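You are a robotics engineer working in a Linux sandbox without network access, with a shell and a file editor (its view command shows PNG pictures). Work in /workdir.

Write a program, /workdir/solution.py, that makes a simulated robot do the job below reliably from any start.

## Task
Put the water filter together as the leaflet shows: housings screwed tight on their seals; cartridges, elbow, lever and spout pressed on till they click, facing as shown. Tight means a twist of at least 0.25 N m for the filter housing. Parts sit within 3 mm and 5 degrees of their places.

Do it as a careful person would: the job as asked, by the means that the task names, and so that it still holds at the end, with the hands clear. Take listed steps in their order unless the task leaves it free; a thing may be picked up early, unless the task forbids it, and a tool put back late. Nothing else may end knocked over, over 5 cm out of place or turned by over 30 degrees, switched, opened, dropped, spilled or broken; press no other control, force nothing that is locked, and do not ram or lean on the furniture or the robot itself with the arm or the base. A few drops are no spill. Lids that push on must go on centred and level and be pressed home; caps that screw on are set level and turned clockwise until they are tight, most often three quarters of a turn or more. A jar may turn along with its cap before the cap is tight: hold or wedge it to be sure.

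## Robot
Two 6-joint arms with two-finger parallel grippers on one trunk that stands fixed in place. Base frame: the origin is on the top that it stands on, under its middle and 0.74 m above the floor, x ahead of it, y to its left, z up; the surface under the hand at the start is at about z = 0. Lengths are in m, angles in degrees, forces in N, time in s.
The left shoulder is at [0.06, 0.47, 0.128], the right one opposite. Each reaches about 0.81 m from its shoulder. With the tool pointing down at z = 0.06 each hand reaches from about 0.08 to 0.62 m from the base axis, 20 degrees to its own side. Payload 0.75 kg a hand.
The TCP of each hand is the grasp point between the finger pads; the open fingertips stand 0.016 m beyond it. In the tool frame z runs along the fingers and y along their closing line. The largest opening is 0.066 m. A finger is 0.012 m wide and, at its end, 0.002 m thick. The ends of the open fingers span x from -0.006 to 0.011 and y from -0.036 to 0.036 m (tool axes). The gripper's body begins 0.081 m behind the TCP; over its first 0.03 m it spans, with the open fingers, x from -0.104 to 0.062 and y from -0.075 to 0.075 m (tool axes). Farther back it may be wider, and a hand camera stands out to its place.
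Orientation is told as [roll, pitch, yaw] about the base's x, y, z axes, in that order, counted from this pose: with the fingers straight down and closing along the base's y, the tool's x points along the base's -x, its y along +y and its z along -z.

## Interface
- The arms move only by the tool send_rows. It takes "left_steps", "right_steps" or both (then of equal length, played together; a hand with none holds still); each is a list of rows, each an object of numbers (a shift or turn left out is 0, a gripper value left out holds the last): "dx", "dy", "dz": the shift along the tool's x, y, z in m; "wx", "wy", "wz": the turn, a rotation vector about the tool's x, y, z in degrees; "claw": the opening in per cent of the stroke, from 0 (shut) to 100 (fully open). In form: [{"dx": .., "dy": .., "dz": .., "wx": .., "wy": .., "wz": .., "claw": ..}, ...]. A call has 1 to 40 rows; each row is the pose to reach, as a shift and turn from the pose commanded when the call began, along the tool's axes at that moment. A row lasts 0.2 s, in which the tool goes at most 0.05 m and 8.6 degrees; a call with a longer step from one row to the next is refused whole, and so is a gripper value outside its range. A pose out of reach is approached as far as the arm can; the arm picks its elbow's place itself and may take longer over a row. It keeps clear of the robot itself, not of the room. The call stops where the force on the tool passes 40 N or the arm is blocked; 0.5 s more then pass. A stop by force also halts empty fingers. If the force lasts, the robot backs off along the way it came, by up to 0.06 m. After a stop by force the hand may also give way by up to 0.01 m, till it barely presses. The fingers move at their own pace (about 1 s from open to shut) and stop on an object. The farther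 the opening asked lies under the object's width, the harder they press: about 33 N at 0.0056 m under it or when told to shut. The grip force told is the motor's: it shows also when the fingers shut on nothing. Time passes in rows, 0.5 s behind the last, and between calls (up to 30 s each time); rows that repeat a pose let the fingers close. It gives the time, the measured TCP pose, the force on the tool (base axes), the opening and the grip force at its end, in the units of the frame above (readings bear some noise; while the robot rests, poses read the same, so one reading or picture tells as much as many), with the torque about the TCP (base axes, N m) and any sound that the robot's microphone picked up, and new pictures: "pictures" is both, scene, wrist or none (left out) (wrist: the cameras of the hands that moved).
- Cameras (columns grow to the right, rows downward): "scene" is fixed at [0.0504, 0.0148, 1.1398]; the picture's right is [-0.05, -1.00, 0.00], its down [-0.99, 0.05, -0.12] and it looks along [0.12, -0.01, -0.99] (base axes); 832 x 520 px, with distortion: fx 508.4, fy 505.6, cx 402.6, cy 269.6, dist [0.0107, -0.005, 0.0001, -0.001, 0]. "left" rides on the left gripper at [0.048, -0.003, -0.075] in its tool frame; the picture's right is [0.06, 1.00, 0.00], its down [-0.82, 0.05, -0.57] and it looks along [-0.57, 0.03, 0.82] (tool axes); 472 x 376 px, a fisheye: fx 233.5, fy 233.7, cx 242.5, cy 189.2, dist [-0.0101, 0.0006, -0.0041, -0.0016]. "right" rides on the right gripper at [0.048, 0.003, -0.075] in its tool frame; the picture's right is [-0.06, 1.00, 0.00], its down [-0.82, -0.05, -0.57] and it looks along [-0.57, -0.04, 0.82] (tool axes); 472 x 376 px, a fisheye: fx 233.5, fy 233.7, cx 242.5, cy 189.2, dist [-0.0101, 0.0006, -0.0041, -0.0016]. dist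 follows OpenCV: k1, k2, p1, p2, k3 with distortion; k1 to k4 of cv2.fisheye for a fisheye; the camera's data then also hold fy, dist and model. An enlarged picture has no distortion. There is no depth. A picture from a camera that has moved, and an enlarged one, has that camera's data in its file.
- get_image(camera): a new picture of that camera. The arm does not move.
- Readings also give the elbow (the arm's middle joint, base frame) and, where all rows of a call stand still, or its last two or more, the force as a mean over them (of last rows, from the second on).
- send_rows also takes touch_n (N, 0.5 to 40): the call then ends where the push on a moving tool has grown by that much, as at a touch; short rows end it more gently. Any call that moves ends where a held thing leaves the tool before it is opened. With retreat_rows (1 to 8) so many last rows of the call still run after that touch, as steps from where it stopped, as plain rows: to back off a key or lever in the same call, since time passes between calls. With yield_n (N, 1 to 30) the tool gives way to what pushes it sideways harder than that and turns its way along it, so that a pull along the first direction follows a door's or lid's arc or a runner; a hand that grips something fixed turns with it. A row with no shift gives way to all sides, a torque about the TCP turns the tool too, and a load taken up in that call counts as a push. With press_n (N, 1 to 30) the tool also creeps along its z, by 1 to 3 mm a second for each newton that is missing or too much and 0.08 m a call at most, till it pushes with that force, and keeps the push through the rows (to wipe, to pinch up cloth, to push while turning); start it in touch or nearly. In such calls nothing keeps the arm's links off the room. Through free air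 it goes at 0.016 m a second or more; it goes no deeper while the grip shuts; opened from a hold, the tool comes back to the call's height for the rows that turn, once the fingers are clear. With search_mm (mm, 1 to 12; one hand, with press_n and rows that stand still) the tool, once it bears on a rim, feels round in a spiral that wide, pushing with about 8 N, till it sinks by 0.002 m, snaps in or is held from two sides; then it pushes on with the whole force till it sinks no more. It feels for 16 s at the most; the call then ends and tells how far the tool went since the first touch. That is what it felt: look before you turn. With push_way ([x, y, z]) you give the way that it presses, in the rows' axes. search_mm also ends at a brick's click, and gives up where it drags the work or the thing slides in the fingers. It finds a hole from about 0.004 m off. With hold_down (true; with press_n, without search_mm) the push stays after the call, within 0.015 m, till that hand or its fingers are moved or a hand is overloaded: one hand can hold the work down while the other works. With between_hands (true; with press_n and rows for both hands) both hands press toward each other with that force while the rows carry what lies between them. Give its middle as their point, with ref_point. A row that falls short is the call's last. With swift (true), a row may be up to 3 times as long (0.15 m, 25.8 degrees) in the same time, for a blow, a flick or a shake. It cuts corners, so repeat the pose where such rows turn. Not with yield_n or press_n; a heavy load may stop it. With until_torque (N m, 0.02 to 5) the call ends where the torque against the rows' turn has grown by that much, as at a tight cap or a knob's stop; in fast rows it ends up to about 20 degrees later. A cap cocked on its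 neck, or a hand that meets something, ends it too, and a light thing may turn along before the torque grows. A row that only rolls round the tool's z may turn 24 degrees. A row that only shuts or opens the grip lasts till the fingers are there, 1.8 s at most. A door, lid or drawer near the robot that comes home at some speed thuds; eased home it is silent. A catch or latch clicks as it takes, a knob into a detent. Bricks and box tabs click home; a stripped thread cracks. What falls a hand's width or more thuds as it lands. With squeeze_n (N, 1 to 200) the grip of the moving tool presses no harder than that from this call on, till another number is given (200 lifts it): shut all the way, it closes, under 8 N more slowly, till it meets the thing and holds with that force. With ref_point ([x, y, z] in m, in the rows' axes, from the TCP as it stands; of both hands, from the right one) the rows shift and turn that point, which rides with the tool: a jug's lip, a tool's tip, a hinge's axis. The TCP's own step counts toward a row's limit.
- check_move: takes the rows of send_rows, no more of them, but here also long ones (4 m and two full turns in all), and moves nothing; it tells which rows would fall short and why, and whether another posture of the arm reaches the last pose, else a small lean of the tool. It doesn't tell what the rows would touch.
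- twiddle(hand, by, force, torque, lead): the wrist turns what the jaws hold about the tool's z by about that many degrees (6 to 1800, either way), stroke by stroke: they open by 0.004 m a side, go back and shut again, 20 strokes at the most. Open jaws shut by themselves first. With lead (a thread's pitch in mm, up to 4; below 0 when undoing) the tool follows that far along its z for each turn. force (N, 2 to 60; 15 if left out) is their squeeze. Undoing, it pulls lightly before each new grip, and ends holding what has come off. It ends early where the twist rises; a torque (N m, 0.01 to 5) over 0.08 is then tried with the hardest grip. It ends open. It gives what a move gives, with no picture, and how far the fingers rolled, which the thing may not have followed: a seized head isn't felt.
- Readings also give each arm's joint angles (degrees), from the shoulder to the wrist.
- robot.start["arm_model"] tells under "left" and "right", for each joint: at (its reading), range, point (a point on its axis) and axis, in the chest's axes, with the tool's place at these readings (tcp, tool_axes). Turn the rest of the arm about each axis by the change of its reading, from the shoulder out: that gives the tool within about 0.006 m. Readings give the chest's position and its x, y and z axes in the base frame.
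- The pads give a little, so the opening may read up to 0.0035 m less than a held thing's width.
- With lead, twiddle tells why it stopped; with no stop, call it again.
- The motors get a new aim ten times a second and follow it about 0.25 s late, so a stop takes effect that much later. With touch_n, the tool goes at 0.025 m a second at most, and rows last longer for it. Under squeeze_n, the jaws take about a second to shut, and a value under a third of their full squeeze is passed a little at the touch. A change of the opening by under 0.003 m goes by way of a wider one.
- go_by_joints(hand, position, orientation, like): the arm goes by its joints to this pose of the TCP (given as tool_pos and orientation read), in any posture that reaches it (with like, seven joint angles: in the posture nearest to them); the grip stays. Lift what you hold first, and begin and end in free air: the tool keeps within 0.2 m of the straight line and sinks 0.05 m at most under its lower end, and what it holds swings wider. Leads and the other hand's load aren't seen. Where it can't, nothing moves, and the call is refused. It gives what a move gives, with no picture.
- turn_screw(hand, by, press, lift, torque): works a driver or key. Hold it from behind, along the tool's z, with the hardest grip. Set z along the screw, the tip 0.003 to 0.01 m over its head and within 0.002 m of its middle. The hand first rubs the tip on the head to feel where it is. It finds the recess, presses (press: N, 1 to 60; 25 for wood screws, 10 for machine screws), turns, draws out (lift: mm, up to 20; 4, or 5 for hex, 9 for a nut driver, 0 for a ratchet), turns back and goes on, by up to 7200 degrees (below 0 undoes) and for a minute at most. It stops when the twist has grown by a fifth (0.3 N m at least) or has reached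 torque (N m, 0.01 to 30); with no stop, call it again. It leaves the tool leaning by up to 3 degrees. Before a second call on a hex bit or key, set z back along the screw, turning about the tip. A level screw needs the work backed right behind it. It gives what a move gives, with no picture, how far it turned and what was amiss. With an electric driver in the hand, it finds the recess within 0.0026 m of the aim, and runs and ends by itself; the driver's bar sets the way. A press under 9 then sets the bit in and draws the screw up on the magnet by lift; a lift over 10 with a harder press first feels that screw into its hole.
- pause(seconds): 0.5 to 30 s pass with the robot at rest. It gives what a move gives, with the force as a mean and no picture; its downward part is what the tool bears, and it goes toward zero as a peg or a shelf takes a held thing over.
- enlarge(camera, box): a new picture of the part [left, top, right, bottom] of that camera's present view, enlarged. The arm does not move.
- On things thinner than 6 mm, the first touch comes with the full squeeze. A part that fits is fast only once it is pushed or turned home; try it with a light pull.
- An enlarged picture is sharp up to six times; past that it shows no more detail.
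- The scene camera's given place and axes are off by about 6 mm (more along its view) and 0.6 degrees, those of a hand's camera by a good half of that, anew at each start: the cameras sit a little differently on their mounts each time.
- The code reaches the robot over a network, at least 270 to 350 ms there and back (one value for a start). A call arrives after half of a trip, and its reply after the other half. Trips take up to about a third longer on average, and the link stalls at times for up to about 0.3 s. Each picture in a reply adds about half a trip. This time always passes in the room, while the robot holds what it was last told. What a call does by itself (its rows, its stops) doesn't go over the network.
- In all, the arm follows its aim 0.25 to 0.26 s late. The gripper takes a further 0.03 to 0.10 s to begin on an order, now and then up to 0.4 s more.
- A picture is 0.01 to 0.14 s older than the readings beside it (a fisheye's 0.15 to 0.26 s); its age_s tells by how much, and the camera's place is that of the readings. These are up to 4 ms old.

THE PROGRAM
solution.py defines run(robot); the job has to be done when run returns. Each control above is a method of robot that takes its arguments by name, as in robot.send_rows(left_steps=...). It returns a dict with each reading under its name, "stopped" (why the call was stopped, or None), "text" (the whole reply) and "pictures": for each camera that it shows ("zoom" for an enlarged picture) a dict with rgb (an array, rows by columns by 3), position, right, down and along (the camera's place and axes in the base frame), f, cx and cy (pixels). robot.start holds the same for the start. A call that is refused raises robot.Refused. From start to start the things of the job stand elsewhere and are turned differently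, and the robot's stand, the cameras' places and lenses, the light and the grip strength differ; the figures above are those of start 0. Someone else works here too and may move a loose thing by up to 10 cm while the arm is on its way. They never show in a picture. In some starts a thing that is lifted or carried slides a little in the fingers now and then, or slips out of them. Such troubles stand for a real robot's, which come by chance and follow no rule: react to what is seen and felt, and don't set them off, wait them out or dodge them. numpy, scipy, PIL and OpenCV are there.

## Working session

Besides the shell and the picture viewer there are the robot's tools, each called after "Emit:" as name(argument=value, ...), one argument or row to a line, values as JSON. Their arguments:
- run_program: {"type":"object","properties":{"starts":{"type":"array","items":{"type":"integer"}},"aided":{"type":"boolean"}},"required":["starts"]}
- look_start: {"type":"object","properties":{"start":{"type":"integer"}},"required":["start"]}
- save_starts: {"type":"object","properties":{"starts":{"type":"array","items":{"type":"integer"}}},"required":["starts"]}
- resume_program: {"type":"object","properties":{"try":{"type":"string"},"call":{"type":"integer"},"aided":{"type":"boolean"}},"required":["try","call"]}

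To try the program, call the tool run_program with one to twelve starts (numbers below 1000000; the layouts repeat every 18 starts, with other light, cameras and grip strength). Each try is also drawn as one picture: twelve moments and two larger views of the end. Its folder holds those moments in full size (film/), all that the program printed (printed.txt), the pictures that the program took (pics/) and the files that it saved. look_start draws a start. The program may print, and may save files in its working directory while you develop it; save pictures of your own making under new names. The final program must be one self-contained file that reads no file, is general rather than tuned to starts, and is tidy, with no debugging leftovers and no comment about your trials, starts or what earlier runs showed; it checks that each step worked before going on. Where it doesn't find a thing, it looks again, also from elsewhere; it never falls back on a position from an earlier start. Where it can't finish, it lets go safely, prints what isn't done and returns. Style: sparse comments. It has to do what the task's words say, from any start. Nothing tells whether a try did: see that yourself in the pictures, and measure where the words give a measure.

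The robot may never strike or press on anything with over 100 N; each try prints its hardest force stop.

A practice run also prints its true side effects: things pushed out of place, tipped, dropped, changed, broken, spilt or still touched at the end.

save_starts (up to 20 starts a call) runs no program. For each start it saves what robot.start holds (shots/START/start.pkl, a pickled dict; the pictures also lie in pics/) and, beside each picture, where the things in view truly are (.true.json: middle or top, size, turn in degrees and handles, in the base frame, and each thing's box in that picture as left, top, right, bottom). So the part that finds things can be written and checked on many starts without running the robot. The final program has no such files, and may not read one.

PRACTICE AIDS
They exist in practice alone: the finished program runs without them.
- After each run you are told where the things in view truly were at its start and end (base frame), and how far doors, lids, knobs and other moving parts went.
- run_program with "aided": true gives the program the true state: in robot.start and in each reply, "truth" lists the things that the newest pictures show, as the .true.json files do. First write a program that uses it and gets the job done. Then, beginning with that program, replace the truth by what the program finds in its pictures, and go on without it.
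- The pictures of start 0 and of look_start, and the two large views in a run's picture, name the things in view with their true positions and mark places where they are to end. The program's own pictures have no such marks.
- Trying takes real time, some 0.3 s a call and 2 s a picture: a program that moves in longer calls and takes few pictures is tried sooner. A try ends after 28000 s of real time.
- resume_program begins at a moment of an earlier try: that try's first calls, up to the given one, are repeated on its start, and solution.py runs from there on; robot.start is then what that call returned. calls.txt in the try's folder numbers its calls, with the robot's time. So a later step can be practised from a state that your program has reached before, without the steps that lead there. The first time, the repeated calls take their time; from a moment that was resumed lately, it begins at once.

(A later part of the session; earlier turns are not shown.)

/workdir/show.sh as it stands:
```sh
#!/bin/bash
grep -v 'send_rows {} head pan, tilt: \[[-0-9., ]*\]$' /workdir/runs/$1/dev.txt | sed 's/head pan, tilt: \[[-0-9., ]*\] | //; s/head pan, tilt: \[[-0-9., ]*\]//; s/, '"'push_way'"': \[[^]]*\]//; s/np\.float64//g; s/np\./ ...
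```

```bash
cd /workdir && ls runs/026_start92 | grep -v -E '^(p|o)[0-9]|pkl' | head -20; for s in 101 102 103; do echo == $s; ./show.sh 026_start$s | grep -E 'PLAN|TROUBLE|DONE|inspect |STROKE|END' | cut -c1-170; done
```

```text
calls.txt
dev.txt
film
film.png
pics
printed.txt
solution.py
== 101
[65 177s]   inspect spout True est-true [0.9,2.7,-0.6] yaw -100.0/-100 tilt 2.0/2
[75 212s]   inspect elbow True est-true [-1.6,2.6,-0.0] yaw -32.4/-33 tilt 90.4/90
[76 220s] PLAN first seal left True 0.3 row 2 lean 1 0 yaw -0
[118 281s] DONE first seal
[118 281s] PLAN second seal left True 0.3 row 2 lean 2 0 yaw 0
[152 339s] DONE second seal
[152 339s] PLAN elbow left True 3.88 row 33 lean 38 52 yaw -60
[186 398s] STROKE left 53 61 1.5
[202 430s] STROKE left 53 0 1.5
[217 450s] DONE elbow
[217 450s] PLAN lever left True 0.26 row 33 lean 1 0 yaw 0
[256 512s] DONE lever
[256 512s] PLAN sediment cartridge left True 0.26 row 5 lean 15 15 yaw -0
[303 593s] DONE sediment cartridge
[303 593s] PLAN carbon cartridge left True 0.04 row 6 lean 1 0 yaw -0
[363 688s] DONE carbon cartridge
[363 688s] PLAN first housing left True 0.86 row 13 lean 45 45 yaw 0
[424 784s] STROKE left 7 -135 4.6
[454 863s] STROKE left 7 -135 4.4
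[482 933s] STROKE left 7 -135 4.4
[514 1006s] DONE first housing
[514 1006s] PLAN second housing right True 0.76 row 13 lean 45 45 yaw -0
[573 1097s] STROKE left 4 -225 3.3
[601 1173s] STROKE left 4 -210 3.2
[627 1240s] STROKE left 4 -210 3.2
[655 1299s] DONE second housing
[655 1299s] PLAN spout right False 7.06 row 376 lean 60 32 yaw -23
[681 1361s]   inspect spout True est-true [-1.8,4.2,0.1] yaw -175.2/-165 tilt 92.3/93
[681 1361s] PLAN spout left True 4.94 row 411 lean 32 60 yaw -60
[704 1418s] TROUBLE the spout cannot be made out in the hand
[711 1444s]   inspect base (True_,(0.97),107,'[-0.0,-0.7,-0.0] [0.1,-0.0,0.4]')
[721 1464s] PLAN spout left True 4.8 row 411 lean 47 60 yaw -60
[749 1510s] STROKE left 0 49 1.9
[766 1552s] STROKE left 12 15 1.9
[783 1584s] STROKE left 12 0 1.9
[800 1608s] DONE spout
[812 1633s] END cpu 147.475519028
== 102
[58 157s]   inspect housing True est-true [-0.4,-4.0,-1.4] yaw 0.8/13 tilt 0.3/0
[68 212s]   inspect elbow True est-true [1.9,-7.3,-3.3] yaw -80.7/-80 tilt 89.3/90
[89 270s]   inspect spout False est-true [103.4,343.9,-78.3] yaw 172.6/-90 tilt 91.7/2
[115 340s]   inspect spout True est-true [-3.2,-3.2,-2.9] yaw -90.7/-90 tilt 1.9/2
[116 351s] PLAN first seal left True 7.64 row 6 lean 0 0 yaw -0
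[154 421s] DONE first seal
[154 421s] PLAN second seal left False 7.09 row 10 lean 0 0 yaw 50
[185 498s]   inspect seal True est-true [-1.1,-1.0,0.6] yaw -0.6/70 tilt 1.1/0
[185 498s] PLAN second seal right True 1.37 row 6 lean 1 0 yaw -0
[230 575s] DONE second seal
[230 575s] PLAN elbow left False 7.05 row 94 lean 41 40 yaw -38
[264 649s]   inspect elbow True est-true [1.2,-1.0,0.2] yaw -134.7/-134 tilt 89.8/90
[264 649s] PLAN elbow left True 3.01 row 35 lean 30 60 yaw 60
[299 711s] STROKE left 52 -60 1.5
[319 750s] STROKE left 52 -4 1.5
[338 779s] TROUBLE the elbow faces the wrong way
[343 791s]   inspect base (True_,(0.93),213,'[0.1,0.9,0.5] [0.1,-0.0,0.2]')
[356 819s] PLAN elbow right True 0.01 row 53 lean 0 0 yaw -0
[398 880s] DONE elbow
[398 880s] PLAN lever right True 0.23 row 35 lean 0 0 yaw 0
[438 949s] DONE lever
[438 949s] PLAN sediment cartridge left True 0.37 row 4 lean 30 30 yaw 0
[477 1012s] DONE sediment cartridge
[477 1012s] PLAN carbon cartridge left True 0.54 row 4 lean 29 30 yaw 0
[524 1094s] DONE carbon cartridge
[524 1094s] PLAN first housing right True 0.35 row 14 lean 29 30 yaw 0
[578 1187s] STROKE right 7 -135 4.4
[608 1266s] STROKE right 6 -135 4.4
[638 1341s] STROKE right 6 -135 4.4
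[663 1395s] DONE first housing
[663 1395s] PLAN second housing right True 0.24 row 15 lean 15 15 yaw -0
[719 1478s] STROKE right 4 -210 3.0
[745 1547s] STROKE right 4 -210 3.0
[770 1611s] STROKE right 4 -210 3.0
[794 1667s] DONE second housing
[794 1667s] PLAN spout right True 0.52 row 0 lean 2 0 yaw -0
[839 1747s] DONE spout
[853 1793s] END cpu 231.763751852
== 103
[60 165s]   inspect housing True est-true [2.8,4.5,1.3] yaw 0.3/-153 tilt 0.2/0
[69 186s]   inspect housing True est-true [2.1,4.0,0.8] yaw 0.1/64 tilt 0.2/0
[78 216s]   inspect spout True est-true [3.0,3.9,-0.1] yaw -93.3/-93 tilt 2.1/2
[88 266s]   inspect elbow True est-true [2.0,3.6,0.3] yaw -154.1/-154 tilt 90.0/90
[89 275s] PLAN first seal left True 0.25 row 2 lean 1 0 yaw -0
[123 324s] DONE first seal
[123 324s] PLAN second seal left True 0.75 row 2 lean 1 0 yaw 0
[159 384s] DONE second seal
[159 384s] PLAN elbow left True 3.26 row 10 lean 30 60 yaw 60
[193 442s] STROKE left 52 -60 1.5
[213 481s] STROKE left 52 -2 1.5
[230 506s] DONE elbow
[230 506s] PLAN lever right True 0.26 row 33 lean 1 0 yaw -0
[238 524s] TROUBLE the lever is not where it was
[244 538s]   inspect base (True_,(0.9),217,'[-0.8,0.3,-0.1] [-0.0,-0.1,0.1]')
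[262 573s]   inspect lever True est-true [3.3,1.7,-2.1] yaw 56.0/56 tilt 0.1/0
[263 582s] PLAN lever right True 0.24 row 31 lean 0 0 yaw 0
[294 633s] DONE lever
[294 633s] PLAN sediment cartridge left True 0.08 row 6 lean 4 0 yaw 0
[329 693s] DONE sediment cartridge
[329 693s] PLAN carbon cartridge left True 0.44 row 4 lean 30 30 yaw 0
[368 760s] DONE carbon cartridge
[368 760s] PLAN first housing left True 0.34 row 14 lean 30 30 yaw 0
[424 857s] STROKE left 4 -225 3.8
[447 920s] STROKE left 4 -225 3.7
[472 988s] STROKE left 4 -210 3.5
[494 1033s] DONE first housing
[494 1033s] PLAN second housing right True 0.42 row 14 lean 30 30 yaw -0
[559 1134s] STROKE right 7 -120 4.9
[600 1239s] STROKE right 7 -120 4.8
[637 1337s] STROKE right 7 -120 4.8
[657 1374s] DONE second housing
[657 1374s] PLAN spout right True 1.78 row 20 lean 26 24 yaw 0
[706 1461s] DONE spout
[721 1517s] END cpu 156.616204411
```

```bash
cd /workdir && cat runs/026_start92/printed.txt | head; tail -5 runs/026_start92/calls.txt; cat show.sh
```

```text
The filter is put together.
716 1511.5 s get_image
717 1512.1 s enlarge
718 1513.5 s send_rows
719 1517.5 s send_rows
720 1519.0 s send_rows
#!/bin/bash
grep -v 'send_rows {} head pan, tilt: \[[-0-9., ]*\]$' /workdir/runs/$1/dev.txt | sed 's/head pan, tilt: \[[-0-9., ]*\] | //; s/head pan, tilt: \[[-0-9., ]*\]//; s/, '"'push_way'"': \[[^]]*\]//; s/np\.float64//g; s/np\.//g; s/, /,/g'
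```

```bash
cd /workdir && ./show.sh 026_start102 | awk -F'[][ ]' '$2>=264 && $2<=398' | grep -v -E 'rank|review|sweep' | cut -c1-210
```

```text
[264 649s]   inspect elbow True est-true [1.2,-1.0,0.2] yaw -134.7/-134 tilt 89.8/90
[264 649s] PLAN elbow left True 3.01 row 35 lean 30 60 yaw 60
[269 667s]   sight elbow 0.96 237 [-1.5,-1.3,0.8] [-0.0,0.1,-0.1] est-true [-0.3,-2.2,0.9] yaw -134.8/-134 tilt 89.8/90
[274 673s]   sight elbow 0.98 230 [-0.3,-0.1,-0.1] [-0.2,0.1,0.0] est-true [-0.6,-2.3,0.8] yaw -134.8/-134 tilt 89.8/90
[278 681s]   width 33.3
[285 695s]   base 0.73/648 anchor 0.96/547 [-1.0,1.0,0.9] [0.4,0.5,0.4]
[285 695s]   match 1 0.90 ['135'] ['0.92/63','0.89/216']
[285 695s]   measure [0.6,-0.4,-0.7] [0.4,-0.2,0.4] est-true [0.2,-2.4,0.2] yaw -35.7/-35 tilt 0.8/1
[290 699s]   base 0.60/477 anchor 0.96/552 [-1.0,0.7,0.8] [0.3,0.5,0.4]
[290 699s]   match 1 0.85 ['118'] ['0.92/64','0.83/205']
[290 699s]   measure [0.6,0.3,0.6] [0.3,0.0,0.1] est-true [0.7,-1.9,-0.8] yaw -36.8/-36 tilt 0.6/0
[292 705s]   hover [-0.2,0.3,19.7] [-0.1,-0.1,-0.3]
[293 707s]   lowered 0 [0.1,0.0,6.6] [-0.2,-0.2,-0.3] F [0,0,5] T [0.01,0.12,-0.24] []
[299 711s]   base 0.65/431 anchor 0.95/549 [-1.4,1.1,0.9] [0.3,0.6,0.4]
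[299 711s]   match 1 0.94 ['134'] ['0.92/59','0.95/195']
[299 711s]   check elbow 1.5 tilt 0.2 yaw 60.1 TRUE mid [-76.7,-54.3,56.0] yaw 60 tilt 0
[299 711s] STROKE left 52 -60 1.5
[304 724s]   sight elbow 0.75 97 [0.8,-0.4,-1.3] [0.0,0.1,-0.2] est-true [1.5,-2.4,-0.7] yaw -37.2/-36 tilt 0.2/0
[311 733s]   sight elbow 0.68 89 [0.0,-0.5,-1.0] [0.1,-0.1,-0.1] est-true [1.5,-2.8,-1.5] yaw -37.4/-36 tilt 0.2/0
[314 740s]   width 14.8
[319 750s]   base 0.93/409 anchor 0.93/409 [-0.7,-0.2,-0.2] [-0.1,0.2,-0.3]
[319 750s]   match 7 0.72 ['26','20','22','-45','21','-21','-22'] ['0.26/97']
[319 750s]   check elbow -0.6 tilt 0.3 yaw 3.7 TRUE mid [-81.6,-46.8,55.0] yaw 3 tilt 0
[319 750s] STROKE left 52 -4 1.5
[323 756s]   sight elbow 0.72 93 [0.1,-0.9,-0.3] [-0.7,-0.2,-0.0] est-true [0.6,-4.1,-0.7] yaw -93.7/-93 tilt 0.4/0
[327 761s]   sight elbow 0.6 88 [-0.3,-0.3,-0.1] [-0.2,0.0,-0.1] est-true [0.3,-4.3,-0.9] yaw -93.8/-93 tilt 0.6/0
[330 767s] send_rows {} heard: snap
[330 767s]   width 14.4
[335 773s]   base 0.93/418 anchor 0.93/418 [-0.0,-0.3,-0.1] [-0.1,0.2,-0.1]
[335 773s]   match 7 0.72 ['25','20','20','-45','20','-21','-22'] ['0.26/98']
[335 773s]   check elbow 0.0 tilt 0.2 yaw 4.3 TRUE mid [-81.6,-46.8,55.0] yaw 4 tilt 0
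[338 779s]   base 0.87/394 anchor 0.87/394 [-0.4,-0.6,-0.3] [0.2,0.2,0.3]
[338 779s]   match 1 0.91 ['53'] ['0.91/110']
[338 779s]   check elbow 0.9 tilt 0.6 yaw 4.0 TRUE mid [-81.6,-46.8,55.0] yaw 4 tilt 0
[338 779s] TROUBLE the elbow faces the wrong way
[343 791s]   inspect base (True_,(0.93),213,'[0.1,0.9,0.5] [0.1,-0.0,0.2]')
[356 819s] PLAN elbow right True 0.01 row 53 lean 0 0 yaw -0
[359 824s]   sight elbow 0.95 136 [-0.9,0.5,-0.0] [0.7,0.9,0.6] est-true [-0.6,-1.9,1.1] yaw -92.6/-92 tilt 0.9/0
[365 832s]   sight elbow 0.94 131 [-0.1,-0.2,0.1] [0.1,0.0,-0.1] est-true [-0.6,-2.1,1.2] yaw -92.7/-92 tilt 1.0/0
[369 840s]   width 14.7
[370 842s] send_rows {} heard: pop
[376 849s]   base 0.89/359 anchor 0.79/556 [1.2,-0.4,-1.7] [-0.1,-0.2,-0.3]
[376 849s]   match 1 0.87 ['95'] ['0.85/107','0.88/105']
[376 849s]   measure [-1.6,0.2,-0.6] [-0.7,-0.1,-0.4] est-true [0.9,-1.5,0.5] yaw -97.5/-96 tilt 0.2/1
[385 860s]   base 0.86/345 anchor 0.77/575 [1.4,-0.5,-1.6] [-0.0,-0.2,-0.3]
[385 860s]   match 1 0.84 ['88'] ['0.88/97','0.81/112']
[385 860s]   measure [-0.1,-0.1,-0.1] [-0.2,-0.2,-0.0] est-true [-0.1,-1.6,0.3] yaw -97.0/-96 tilt 0.2/0
[390 870s]   hover [-0.3,0.6,20.1] [0.2,-0.3,-0.3]
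[391 873s]   lowered 0 [0.1,-0.1,7.8] [0.1,0.1,0.3] F [-3,-3,2] T [-0.15,0.05,0.0] []
[392 875s] send_rows {} heard: snap
[392 875s]   press 2 [0.1,0.4,0.1] [0.1,-0.2,0.0] F [-3,-9,4] T [0.1,0.0,0.0] ['snap']
[398 880s]   base 0.90/445 anchor 0.79/557 [1.5,-0.7,-2.0] [-0.0,-0.0,-0.2]
[398 880s]   match 1 0.95 ['123'] ['0.92/98','0.97/133']
[398 880s]   check elbow 0.0 tilt 0.5 yaw 0.6 TRUE mid [-81.6,-46.8,55.0] yaw 0 tilt 0
[398 880s] DONE elbow
[398 880s] PLAN lever right True 0.23 row 35 lean 0 0 yaw 0
```

```bash
cd /workdir && ./show.sh 026_start101 | awk -F'[][ ]' '$2>=655' | grep -v -E 'rank|review|sweep' | cut -c1-210
```

```text
[655 1299s]   base 0.94/336 anchor 0.94/336 [-0.3,0.7,-0.1] [0.0,0.0,-0.1]
[655 1299s]   match 1 0.95 ['189'] ['0.95/350']
[655 1299s]   check second housing -0.9 tilt 0.1 yaw -125.4 TRUE mid [50.6,29.5,108.0] yaw 133 tilt 0
[655 1299s] DONE second housing
[655 1299s] PLAN spout right False 7.06 row 376 lean 60 32 yaw -23
[659 1315s]   sight spout 0.81 391 [1.2,1.2,-0.2] [0.9,-0.2,1.2] est-true [2.1,3.8,-0.7] yaw -98.7/-100 tilt 2.3/2
[663 1321s]   sight spout 0.8 314 [-0.2,-0.4,-0.1] [0.2,0.1,-0.5] est-true [1.9,3.5,-0.8] yaw -99.2/-100 tilt 2.2/2
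[665 1326s]   width 8.9
[681 1361s]   inspect spout True est-true [-1.8,4.2,0.1] yaw -175.2/-165 tilt 92.3/93
[681 1361s] PLAN spout left True 4.94 row 411 lean 32 60 yaw -60
[686 1384s]   sight spout 0.59 304 [-0.4,1.4,-3.5] [2.2,-1.1,-0.0] est-true [-2.2,5.6,1.5] yaw -145.1/-165 tilt 93.9/93
[693 1393s]   sight spout 0.58 237 [1.5,0.5,-4.3] [-3.3,0.7,-0.1] est-true [-0.7,6.1,0.6] yaw 162.2/-165 tilt 92.4/93
[696 1400s]   width 8.7
[704 1418s]   base 0.57/174 anchor 0.95/160 [0.2,0.0,1.4] [0.1,-0.1,0.3]
[704 1418s]   match 7 0.45 ['5','10','2','1','-18','-2','-30'] ['0.51/52','0.45/50']
[704 1418s] TROUBLE the spout cannot be made out in the hand
[711 1444s]   inspect base (True_,(0.97),107,'[-0.0,-0.7,-0.0] [0.1,-0.0,0.4]')
[721 1464s] PLAN spout left True 4.8 row 411 lean 47 60 yaw -60
[727 1476s]   base 0.58/174 anchor 0.98/205 [-0.0,1.7,1.5] [0.1,0.1,0.1]
[727 1476s]   match 7 0.53 ['38','46','36','38','18','41','31'] ['0.42/236','0.63/164']
[727 1476s]   measure [-0.6,-1.6,-0.1] [-1.2,1.1,-0.3] est-true [-2.1,5.3,-1.6] yaw 114.9/114 tilt 1.1/2
[732 1484s]   base 0.54/198 anchor 0.98/214 [-0.0,1.7,1.3] [0.1,0.1,0.1]
[737 1490s]   base 0.53/206 anchor 0.93/237 [-0.2,0.7,1.4] [0.1,-0.1,-0.1]
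[737 1490s]   match 7 0.54 ['69','75','70','70','62','39','72'] ['0.43/218','0.60/188','0.63/166']
[737 1490s]   measure [0.5,1.0,0.7] [1.7,-0.2,-0.1] est-true [-1.5,3.7,-1.1] yaw 115.2/115 tilt 2.2/3
[742 1504s]   hover [0.4,1.2,18.8] [0.2,0.3,-0.1]
[743 1507s]   lowered 0 [0.9,0.6,6.9] [0.4,0.0,-0.3] F [2,0,4] T [0.21,0.03,0.13] []
[749 1510s]   base 0.57/229 anchor 0.92/241 [-0.1,1.0,1.3] [0.1,-0.1,-0.0]
[749 1510s]   match 14 0.66 ['58','118','114','86','87','113','64','69','90','56','74','77','53','76'] ['0.56/289','0.58/199']
[749 1510s]   check spout 2.2 tilt 2.1 yaw -60.9 TRUE mid [-26.6,-62.6,117.0] yaw -60 tilt 3
[749 1510s] STROKE left 0 49 1.9
[754 1531s]   sight spout 0.67 388 [-0.1,-1.2,-0.5] [-0.3,1.0,-0.2] est-true [-3.8,2.1,-1.5] yaw 114.4/115 tilt 3.1/3
[759 1538s]   sight spout 0.69 393 [0.5,0.1,-0.3] [-0.1,0.9,0.3] est-true [-3.3,2.2,-1.7] yaw 114.7/115 tilt 4.0/3
[761 1543s]   width 9.0
[766 1552s]   base 0.83/315 anchor 0.83/315 [-0.1,1.1,-0.1] [-0.1,-0.0,-0.2]
[766 1552s]   match 7 0.81 ['161','149','154','60','64','64','95'] ['0.72/318']
[766 1552s]   check spout 4.6 tilt 2.0 yaw -14.7 TRUE mid [-7.3,-76.9,117.0] yaw -15 tilt 3
[766 1552s] STROKE left 12 15 1.9
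[770 1564s]   sight spout 0.72 264 [0.7,1.4,-2.0] [-0.3,-0.5,-1.0] est-true [-3.5,3.0,-0.3] yaw 159.6/160 tilt 2.2/3
[774 1570s]   sight spout 0.76 288 [1.2,2.2,-0.7] [2.9,-1.5,0.3] est-true [-2.5,4.9,-0.8] yaw 159.9/160 tilt 1.4/3
[778 1578s]   width 8.7
[783 1584s]   base 0.83/370 anchor 0.83/370 [0.4,-0.9,-0.4] [-0.1,-0.1,0.1]
[783 1584s]   match 1 0.88 ['112'] ['0.88/239']
[783 1584s]   check spout 0.6 tilt 1.6 yaw 0.2 TRUE mid [-0.2,-78.3,117.0] yaw 0 tilt 2
[783 1584s] STROKE left 12 0 1.9
[787 1589s]   sight spout 0.82 263 [-0.9,-0.2,0.4] [-0.7,0.5,-0.4] est-true [-3.3,2.0,-2.0] yaw 175.1/175 tilt 2.4/2
[791 1594s]   sight spout 0.82 284 [0.6,0.2,0.6] [0.5,-0.8,-0.0] est-true [-2.8,2.1,-1.5] yaw 175.1/175 tilt 1.7/2
[794 1601s]   width 8.7
[796 1604s] send_rows {} heard: snap
[796 1604s]   press 2 [-0.8,-4.5,0.0] [-0.7,-0.2,-0.2] F [-6,5,0] T [-0.35,-0.15,0.01] ['snap']
[800 1608s]   base 0.86/382 anchor 0.86/382 [-0.1,0.1,-0.3] [-0.1,-0.1,0.0]
[800 1608s]   match 1 0.84 ['130'] ['0.84/301']
[800 1608s]   check spout 0.8 tilt 0.2 yaw -0.5 TRUE mid [0.6,-75.2,117.0] yaw 0 tilt 0
[800 1608s] DONE spout
[803 1613s]   base 0.80/277 anchor 0.80/277 [0.0,0.6,0.0] [-0.0,-0.0,-0.4]
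[803 1613s]   match 1 0.95 ['53'] ['0.95/103']
[803 1613s]   check elbow -0.7 tilt 0.1 yaw -1.0 TRUE mid [-80.2,-47.2,55.0] yaw -1 tilt 0
[806 1618s]   base 0.85/282 anchor 0.85/282 [-0.2,0.1,-0.3] [0.1,-0.0,0.5]
[806 1618s]   match 1 0.85 ['92'] ['0.85/212']
[806 1618s]   check lever 0.4 tilt 0.4 yaw 0.2 TRUE mid [72.7,-61.9,52.0] yaw 0 tilt 0
[809 1623s]   base 0.79/369 anchor 0.79/369 [0.1,-0.5,0.5] [0.0,-0.2,-0.1]
[809 1623s]   match 7 0.76 ['200','202','201','201','134','82','61'] ['0.63/302']
[809 1623s]   check spout 0.0 tilt 0.5 yaw -0.5 TRUE mid [0.6,-75.2,117.0] yaw 0 tilt 0
[812 1633s] END cpu 147.475519028
```

```bash
cd /workdir && cat src/kin.py src/cam.py src/solid.py src/parts.py
```

```text
"""Puts the water filter together: seals, elbow, lever, cartridges, housings and spout."""
import re
from functools import lru_cache

import cv2
import numpy as np
from scipy.linalg import block_diag
from scipy.optimize import linprog
from scipy.sparse.csgraph import dijkstra
from scipy.spatial import ConvexHull
from scipy.spatial.transform import Rotation

X, Y, Z = np.eye(3)


# ---- Geometry

def unit(v):
    return v / (np.linalg.norm(v, axis=-1, keepdims=True) + 1e-12)


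def ramp(x, lo, hi):
    return np.clip((x - lo) / (hi - lo), 0, 1)


def rot(v):
    return Rotation.from_rotvec(v).as_matrix()


def rotvec(R):
    return Rotation.from_matrix(R).as_rotvec()


def spin(axis, angle):
    i, j = (axis + 1) % 3, (axis + 2) % 3
    R = np.zeros(np.shape(angle) + (3, 3))
    R[..., axis, axis] = 1
    R[..., i, i] = R[..., j, j] = np.cos(angle)
    R[..., j, i], R[..., i, j] = np.sin(angle), -np.sin(angle)
    return R


def rx(degrees):
    return spin(0, np.radians(degrees))


def ry(degrees):
    return spin(1, np.radians(degrees))


def rz(degrees):
    return spin(2, np.radians(degrees))


def pose(R=np.eye(3), p=(0, 0, 0)):
    T = np.zeros(np.broadcast_shapes(np.shape(R)[:-2], np.shape(p)[:-1]) + (4, 4))
    T[..., :3, :3], T[..., :3, 3], T[..., 3, 3] = R, p, 1
    return T


def inv(T):
    return np.linalg.inv(T)


def apply(T, p):
    return np.asarray(p) @ T[:3, :3].T + T[:3, 3]


def raised(T, height):
    return pose(p=np.multiply.outer(height, Z)) @ T


def backed(T, distance):
    return T @ pose(p=np.multiply.outer(distance, -Z))


def nudged(T, x, about):
    R = rot(x[3:])
    return pose(R @ T[:3, :3], about + x[:3] + R @ (T[:3, 3] - about))


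def gap(T, start, about):
    """The shift of a point, and the turn about it, that lead from start to T."""
    return np.r_[apply(T @ inv(start), about) - about, rotvec(T[:3, :3] @ start[:3, :3].T)]


def heading(v):
    return np.degrees(np.arctan2(v[1], v[0]))


def angle_between(a, b):
    return np.degrees(np.arccos(np.clip(np.sum(unit(a) * unit(b), -1), -1, 1)))


def spread(shift, turn, R=np.eye(3), arm=np.zeros(3)):
    """Covariance of a pose from its deviations (m, degrees) along the axes R, at the end of an arm from the pivot."""
    A = np.kron(np.eye(2), R) * np.r_[np.broadcast_to(shift, 3), np.radians(np.broadcast_to(turn, 3))]
    A[:3] += np.cross(A[3:].T, arm).T
    return A @ A.T


# ---- Arm kinematics

SHOULDER = {'left': np.array([0.06, 0.47, 0.128]), 'right': np.array([0.06, -0.47, 0.128])}
LINKS = ((2, (0, 0, 0)), (1, (0.06, 0, 0.3)), (1, (0, 0, 0.3)), (2, (0, 0, 0)), (1, (0, 0, 0.2)), (2, (0, 0, 0)))
LIMITS = np.array([[-130, -95, 26, -162, -80, -166], [130, 63, 165, 162, 118, 166]])
DOWN = np.diag([-1.0, 1, -1])
STROKE = 0.066


def chain(side, q):
    """The frames of the six joints; the last one is the tool's."""
    R, p, frames = np.eye(3), SHOULDER[side], []
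    for k, (axis, link) in enumerate(LINKS):
        R = R @ spin(axis, q[..., k])
        frames.append(pose(R, p))
        p = p + R @ link
    return frames


def tool_at(side, q):
    return chain(side, q)[-1]


def jacobian(side, q, about):
    frames = np.array(chain(side, q))
    axes = np.array([F[:3, axis] for F, (axis, _) in zip(frames, LINKS)])
    return np.c_[np.cross(axes, about - frames[:, :3, 3]), axes].T


def postures(side, T):
    """Joint angles for tool poses, with the wrist bent down and bent up; NaN out of reach."""
    w = T[..., :3, 3] - 0.2 * T[..., :3, 2] - SHOULDER[side]
    r, upper, kink = np.hypot(w[..., 0], w[..., 1]), np.hypot(0.06, 0.3), np.arctan2(0.06, 0.3)
    cos = (r * r + w[..., 2] ** 2 - upper ** 2 - 0.09) / (0.6 * upper)
    bend = np.arccos(np.where(np.abs(cos) < 1, cos, np.nan))
    waist = np.arctan2(w[..., 1], w[..., 0])
    shoulder = np.arctan2(r, w[..., 2]) - np.arctan2(0.3 * np.sin(bend), upper + 0.3 * np.cos(bend)) - kink
    W = np.swapaxes(spin(2, waist) @ spin(1, shoulder + bend + kink), -1, -2) @ T[..., :3, :3]
    return np.stack([np.stack([waist, shoulder, bend + kink, np.arctan2(s * W[..., 1, 2], s * W[..., 0, 2]),
                               s * np.arccos(np.clip(W[..., 2, 2], -1, 1)),
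                               np.arctan2(s * W[..., 2, 1], -s * W[..., 2, 0])], -1) for s in (1, -1)])


def posture_near(side, T, like):
    q = like + (postures(side, T) - like + np.pi) % (2 * np.pi) - np.pi
    far = np.abs(q - like).sum(-1)
    return np.where((far[1] < far[0])[..., None], q[1], q[0])


def strain(q):
    """A cost that grows toward the joints' limits and is infinite beyond them."""
    d = np.degrees(q)
    room = np.minimum(d - LIMITS[0], LIMITS[1] - d)
    room[..., 4] = np.minimum(room[..., 4], np.maximum(98 - d[..., 4], 120 - np.abs(d[..., 5])))
    return np.where(room.min(-1) > 0, np.sum(ramp(room, 22, 0) ** 2, -1), np.inf)


def straight(side, q, T, about=None):
    """Joint angles along the straight way from q to the tool pose T."""
    start = tool_at(side, q)
    about = start[:3, 3] if about is None else about
    way, path = gap(T, start, about), [q]
    steps = int(max(np.linalg.norm(way[:3]) / 0.008, np.linalg.norm(way[3:]) / 0.06)) + 1
    for k in range(1, steps + 1):
        path.append(posture_near(side, nudged(start, way * k / steps, about), path[-1]))


# ---- Cameras

class View:
    """A picture in balanced colours, with the pose of its camera."""

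    def __init__(self, picture, gain, reading, scale=1.0):
        self.rgb, self.side, self.reading = picture['rgb'], reading.side, reading
        if scale < 1:
            self.rgb = cv2.resize(self.rgb, None, fx=scale, fy=scale, interpolation=cv2.INTER_AREA)
        self.image = self.rgb.astype(np.float32) * np.float32(gain)
        self.f, self.fy = scale * picture['f'], scale * picture.get('fy', picture['f'])
        self.centre = scale * (np.array([picture['cx'], picture['cy']]) + 0.5) - 0.5
        self.fisheye, self.k = picture.get('model') == 'fisheye', picture.get('dist')
        U, _, V = np.linalg.svd(np.c_[picture['right'], picture['down'], picture['along']])
        self.T = self.told = pose(U @ V, picture['position'])
        self.blockers = []

    def project(self, p):
        c, k = (np.asarray(p) - self.T[:3, 3]) @ self.T[:3, :3], self.k
        if self.fisheye:
            r = np.hypot(c[..., 0], c[..., 1]) + 1e-12
            a = np.minimum(np.arctan2(r, c[..., 2]), 1.45)
            s = a * (1 + a ** 2 * (k[0] + a ** 2 * (k[1] + a ** 2 * (k[2] + a ** 2 * k[3])))) / r
        else:
            s = 1 / np.maximum(c[..., 2], 1e-4)
        return c[..., :2] * s[..., None] * [self.f, self.fy] + self.centre

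    def slopes(self, p):
        """How the pixels of points change with their x, y and z."""
        return np.stack([self.project(p + d) - self.project(p) for d in 1e-5 * np.eye(3)], -1) * 1e5

    def shows(self, uv, margin=3):
        h, w = self.rgb.shape[:2]
        inside = np.all((uv > margin) & (uv < np.array([w, h]) - 1 - margin), -1)
        return inside & (np.linalg.norm(uv - self.centre, axis=-1) < 1.02 * self.f) if self.fisheye else inside


# ---- Models

class Solid:
    """A convex piece of a model, from corners in mm. One without a colour has no outline to fit."""

    def __init__(self, corners, colour=None):
        p = np.asarray(corners, float) / 1000
        hull = ConvexHull(p)
        eq, self.colour = hull.equations, colour
        face, k = np.divmod(np.arange(3 * len(eq)), 3)
        other = hull.neighbors.ravel()
        keep = (face < other) & (np.sum(eq[face, :3] * eq[other, :3], 1) < 1 - 1e-7)
        face, other, k = face[keep], other[keep], k[keep]
        self.a, self.b = p[hull.simplices[face, (k + 1) % 3]], p[hull.simplices[face, (k + 2) % 3]]
        self.sides = eq[face], eq[other]
        self.planes = eq[np.unique(np.round(eq, 6) + 0.0, axis=0, return_index=True)[1]]
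        self.corners = p[hull.vertices]
        self.middle, self.half = (p.min(0) + p.max(0)) / 2, np.ptp(p, axis=0) / 2
        self.radius = np.linalg.norm(p - self.middle, axis=1).max()

    def hit(self, eye, rays):
        depth = np.full(len(rays), np.inf)
        to = self.middle - eye
        near = np.flatnonzero(to @ to - (rays @ to) ** 2 < self.radius ** 2)
        if len(near):
            slope = rays[near] @ self.planes[:, :3].T
            t = -(self.planes[:, :3] @ eye + self.planes[:, 3]) / (slope + 1e-15)
            enter, leave = np.where(slope < 0, t, 0).max(1), np.where(slope < 0, np.inf, t).min(1)
            depth[near] = np.where((enter < leave) & (enter > 0), enter, np.inf)
        return depth

    def outline(self, eye, step):
        """Points, tangents and outward directions of the silhouette."""
        front, back = (side[:, :3] @ eye + side[:, 3] > 0 for side in self.sides)
        a, b = self.a[front != back], self.b[front != back]
        length = np.linalg.norm(b - a, axis=1)
        ends = np.cumsum(length)
        s = np.arange(0.5 * step, length.sum() - 1e-9, step)
        i = np.searchsorted(ends, s)
        along = (b - a)[i] / length[i, None]
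        p = b[i] - along * (ends[i] - s)[:, None]
        out = unit(np.cross(along, p - eye))
        return p, along, out * np.sign(np.sum(out * (p - self.middle), 1))[:, None]


class Model:
    def __init__(self, *solids):
        self.solids = solids
        self.corners = p = np.vstack([s.corners for s in solids])
        self.middle, self.half = (p.min(0) + p.max(0)) / 2, np.ptp(p, axis=0) / 2
        self.radius = np.linalg.norm(p - self.middle, axis=1).max()


def turned(profile, colour=None, at=(0, 0, 0), R=np.eye(3)):
    """A solid of revolution from (radius, height) pairs."""
    a = np.arange(28) * 2 * np.pi / 28
    p = np.vstack([np.c_[1.004 * r * np.cos(a), 1.004 * r * np.sin(a), h + 0 * a] for r, h in profile])
    return Solid(p @ R.T + at, colour)


def block(lo, hi, colour=None, fillet=0.0):
    signs = np.array([(i, j, k) for i in (-1, 1) for j in (-1, 1) for k in (-1, 1)])
    core = np.where(signs < 0, lo, hi) - signs * fillet
    fan = unit(np.array([v for v in np.ndindex(3, 3, 3) if max(v) == 2], float))
    return Solid(np.vstack([c + fillet * fan * s for c, s in zip(core, signs)]), colour)


def swept(sections, colour):
    return [Solid(np.vstack(pair), colour) for pair in zip(sections[:-1], sections[1:])]


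def cast(scene, eye, rays):
    """Depth and colour of the first solid that each ray meets, and its number; scene: [(model, pose)]."""
    depth, first, colours = np.full(len(rays), np.inf), np.full(len(rays), -1), []
    for model, T in scene:
        e, r = (eye - T[:3, 3]) @ T[:3, :3], rays @ T[:3, :3]
        to = model.middle - e
        if np.any(to @ to - np.maximum(r @ to, 0) ** 2 < model.radius ** 2):
            for solid in model.solids:
                d = solid.hit(e, r)
                first[d < depth] = len(colours)
                depth = np.minimum(d, depth)
                colours.append(solid.colour or '')
    return depth, np.array(colours + [''])[first], first


def distances(points, scene, cap):
    """Distance from points to the nearest solid, where it is under cap."""
    best = np.array(cap, float)
    for model, T in scene:
        p = (points - T[:3, 3]) @ T[:3, :3]
        near = np.flatnonzero((np.abs(p - model.middle) - model.half).max(1) < best)
        for solid in model.solids if len(near) else ():
            box = np.linalg.norm(np.maximum(np.abs(p[near] - solid.middle) - solid.half, 0), axis=1)
            closer = box <= np.maximum(best[near], 0)
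            i, box = near[closer], box[closer]
            d = (p[i] @ solid.planes[:, :3].T + solid.planes[:, 3]).max(1)
            best[i] = np.minimum(best[i], np.where(box > 0, np.maximum(d, box), d))
    return best


def base_model():
    necks = [solid for x in (-50, 50) for solid in (turned([(24.7, 32), (24.7, 46), (23, 48)], 'white top', (x, 30, 0)),
                                                    turned([(4.7, 48), (4.7, 58), (3.7, 60)], 'blue', (x, 30, 0)))]
    top = [(sx * (104 + r * np.cos(a)), sy * (69 + r * np.sin(a)), z) for sx in (-1, 1) for sy in (-1, 1)
           for a in np.radians([0, 30, 60, 90]) for r, z in ((0.1, 32), (2, 31.65), (3.9, 30.6), (5.2, 29))]
    return Model(Solid(top, 'white top'), block([-110, -75, 10.5], [110, 75, 31.9], 'white', 6), *necks,
                 turned([(9.6, 32), (9.6, 48)], 'blue', (-72, -47, 0)),
                 turned([(11, 32), (11, 48)], None, (0, -47, 0)),
                 turned([(10, 32), (10, 38)], None, (72, -47, 0)),
                 turned([(3.3, 38), (3.3, 48), (2.1, 50)], 'brass', (72, -47, 0)))


def cartridge_model(colour):
    return Model(turned([(19, 0), (19, 13.5)], colour), turned([(18.6, 13.5), (18.6, 94)], colour),
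                 turned([(19, 94), (19, 98.7), (17.7, 100)], colour))


def spout_model():
    ring = rz(np.arange(0, 360, 30)) @ [5.05, 0, 0]
    bend = [(ring + [0, 30, 0]) @ rx(a).T + [0, -30, 130] for a in range(0, 181, 18)]
    return Model(turned([(5, 0), (6, 1.5), (6, 14)], 'chrome'), turned([(10.5, 14), (10.5, 42), (6.5, 50)], 'chrome'),
                 *swept([ring + [0, 0, 50], *bend, bend[-1] - [0, 0, 17]], 'chrome'))


def tray_model():
    rim = [np.array([[r, 0, z] for r in (12, 16) for z in (0, 10)]) @ rz(a + b).T + rz(a) @ [119, 119, 0]
           for a in range(0, 360, 90) for b in (0, 45, 90)]
    return Model(block([-128, -128, 0], [128, 128, 4], 'grey'), *swept(rim + rim[:1], 'grey'))


@lru_cache(8)
def hand_model(width):
    solids = [block([-27, -77, -112], [27, 77, -81]), block([-28, -25, -230], [28, 25, -112]),
              block([-104, -25, -160], [-25, 25, -108])]
    for s in (-1, 1):
        tip = [(x, y, 16) for x in (-2, 8.4) for y in (0, 0.5)]
        middle = [(x, y, -30) for x in (-15.7, 18.2) for y in (3.2, 18.8)]
        root = [(x, y, z) for x, z in ((-24, -50), (-24, -81), (33, -45), (33, -81)) for y in (3.2, 28)]
        solids += [Solid((np.array(corners) + [0, 500 * width, 0]) * [1, s, 1], colour)
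                   for corners, colour in ((tip + middle, 'black'), (middle + root, None))]
    return Model(*solids)


MODELS = {
    'base': base_model(),
    'seal': Model(*swept([np.array([[r, 0, z] for r in (25.55, 29.6) for z in (0, 3.5)]) @ rz(a).T
                          for a in range(0, 361, 15)], 'red')),
    'elbow': Model(turned([(3.1, 0), (4, 1.3), (4, 14)], 'ivory'), turned([(8, 14), (8, 38), (5, 42)], 'ivory'),
                   turned([(7.5, 0), (7.5, 22)], 'ivory', (0, 0, 32), ry(-90)),
                   turned([(6, 22), (6, 26)], 'blue', (0, 0, 32), ry(-90))),
    'lever': Model(turned([(11, 0), (11, 21), (9.5, 23)], 'glossy'),
                   block([-3.7, -40, 8.6], [3.7, -5, 22], 'glossy', 1.2)),
    'sediment': cartridge_model('ivory'),
    'carbon': cartridge_model('black'),
    'housing': Model(turned([(29, 0), (29, 16)], 'glossy'), turned([(28, 16), (28, 122)]),
                     turned([(28.9, 122), (28.9, 125.5), (25.5, 129)], 'blue'),
                     turned([(19.7, 129), (19.7, 142), (17.7, 144)], 'blue')),
    'spout': spout_model(),
    'tray': tray_model(),
    'rails': Model(*[block([x - 5, -112, 4], [x + 5, -38, 13], 'grey') for x in (-71, -39, 39, 71)],
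                   turned([(10, 4), (10, 20)], 'grey', (0, 96, 0))),
    'leaflet': Model(Solid([(x, y, z) for x in (-210, 210) for y, z in ((-97.5, 0), (-97.5, 2), (54, 262), (54, 264))],
                           'white'),
                     Solid([(x, y, z) for x in (-180, 180) for y, z in ((-90, 0), (56, 255), (97, 0))])),
}


def resting(kind, *turns):
    return [pose(R, -(MODELS[kind].corners @ R.T)[:, 2].min() * Z) for R in turns]


# The ways in which a thing usually rests, in which it may lie after a fall, and in which it may lean on something.
TUBES = ('sediment', 'carbon', 'housing')
RESTS = {kind: [pose()] for kind in MODELS} | {
    'elbow': resting('elbow', rx(90), rx(-90)),
    'lever': resting('lever', np.eye(3), rx(10) @ ry(90), rx(10) @ ry(-90)),
    'spout': resting('spout', ry(92) @ rz(-2), ry(-92) @ rz(2))}
FALLEN = {kind: resting(kind, rx(90)) for kind in TUBES} | {
    'lever': resting('lever', rx(180)), 'seal': [], 'elbow': [], 'spout': []}
LEANING = {kind: resting(kind, rx(65), rx(115)) for kind in TUBES} | {
    'seal': resting('seal', rx(25), rx(50)), 'spout': resting('spout', rx(2)), 'elbow': [], 'lever': []}
BASE_MARKS = np.array([(x, y, 0.033) for x in (-0.105, 0, 0.105) for y in (-0.07, 0, 0.07) if x or y])
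FOREARM = Model(block([-28, -28, -40], [28, 28, 330]))
UPPER_ARM = Model(Solid([(x + a, y, z) for a, z in ((0, -40), (40, 330)) for x in (-35, 45) for y in (-50, 50)]))
ROBOT_STAND = Model(turned([(55, 0), (55, 25)]), turned([(25, 0), (25, 1100)]),
                    *[solid for y in (-470, 470) for solid in (turned([(125, 0), (125, 22)], None, (60, y, 0)),
                                                               turned([(70, 0), (70, 160)], None, (60, y, 0)))])
```

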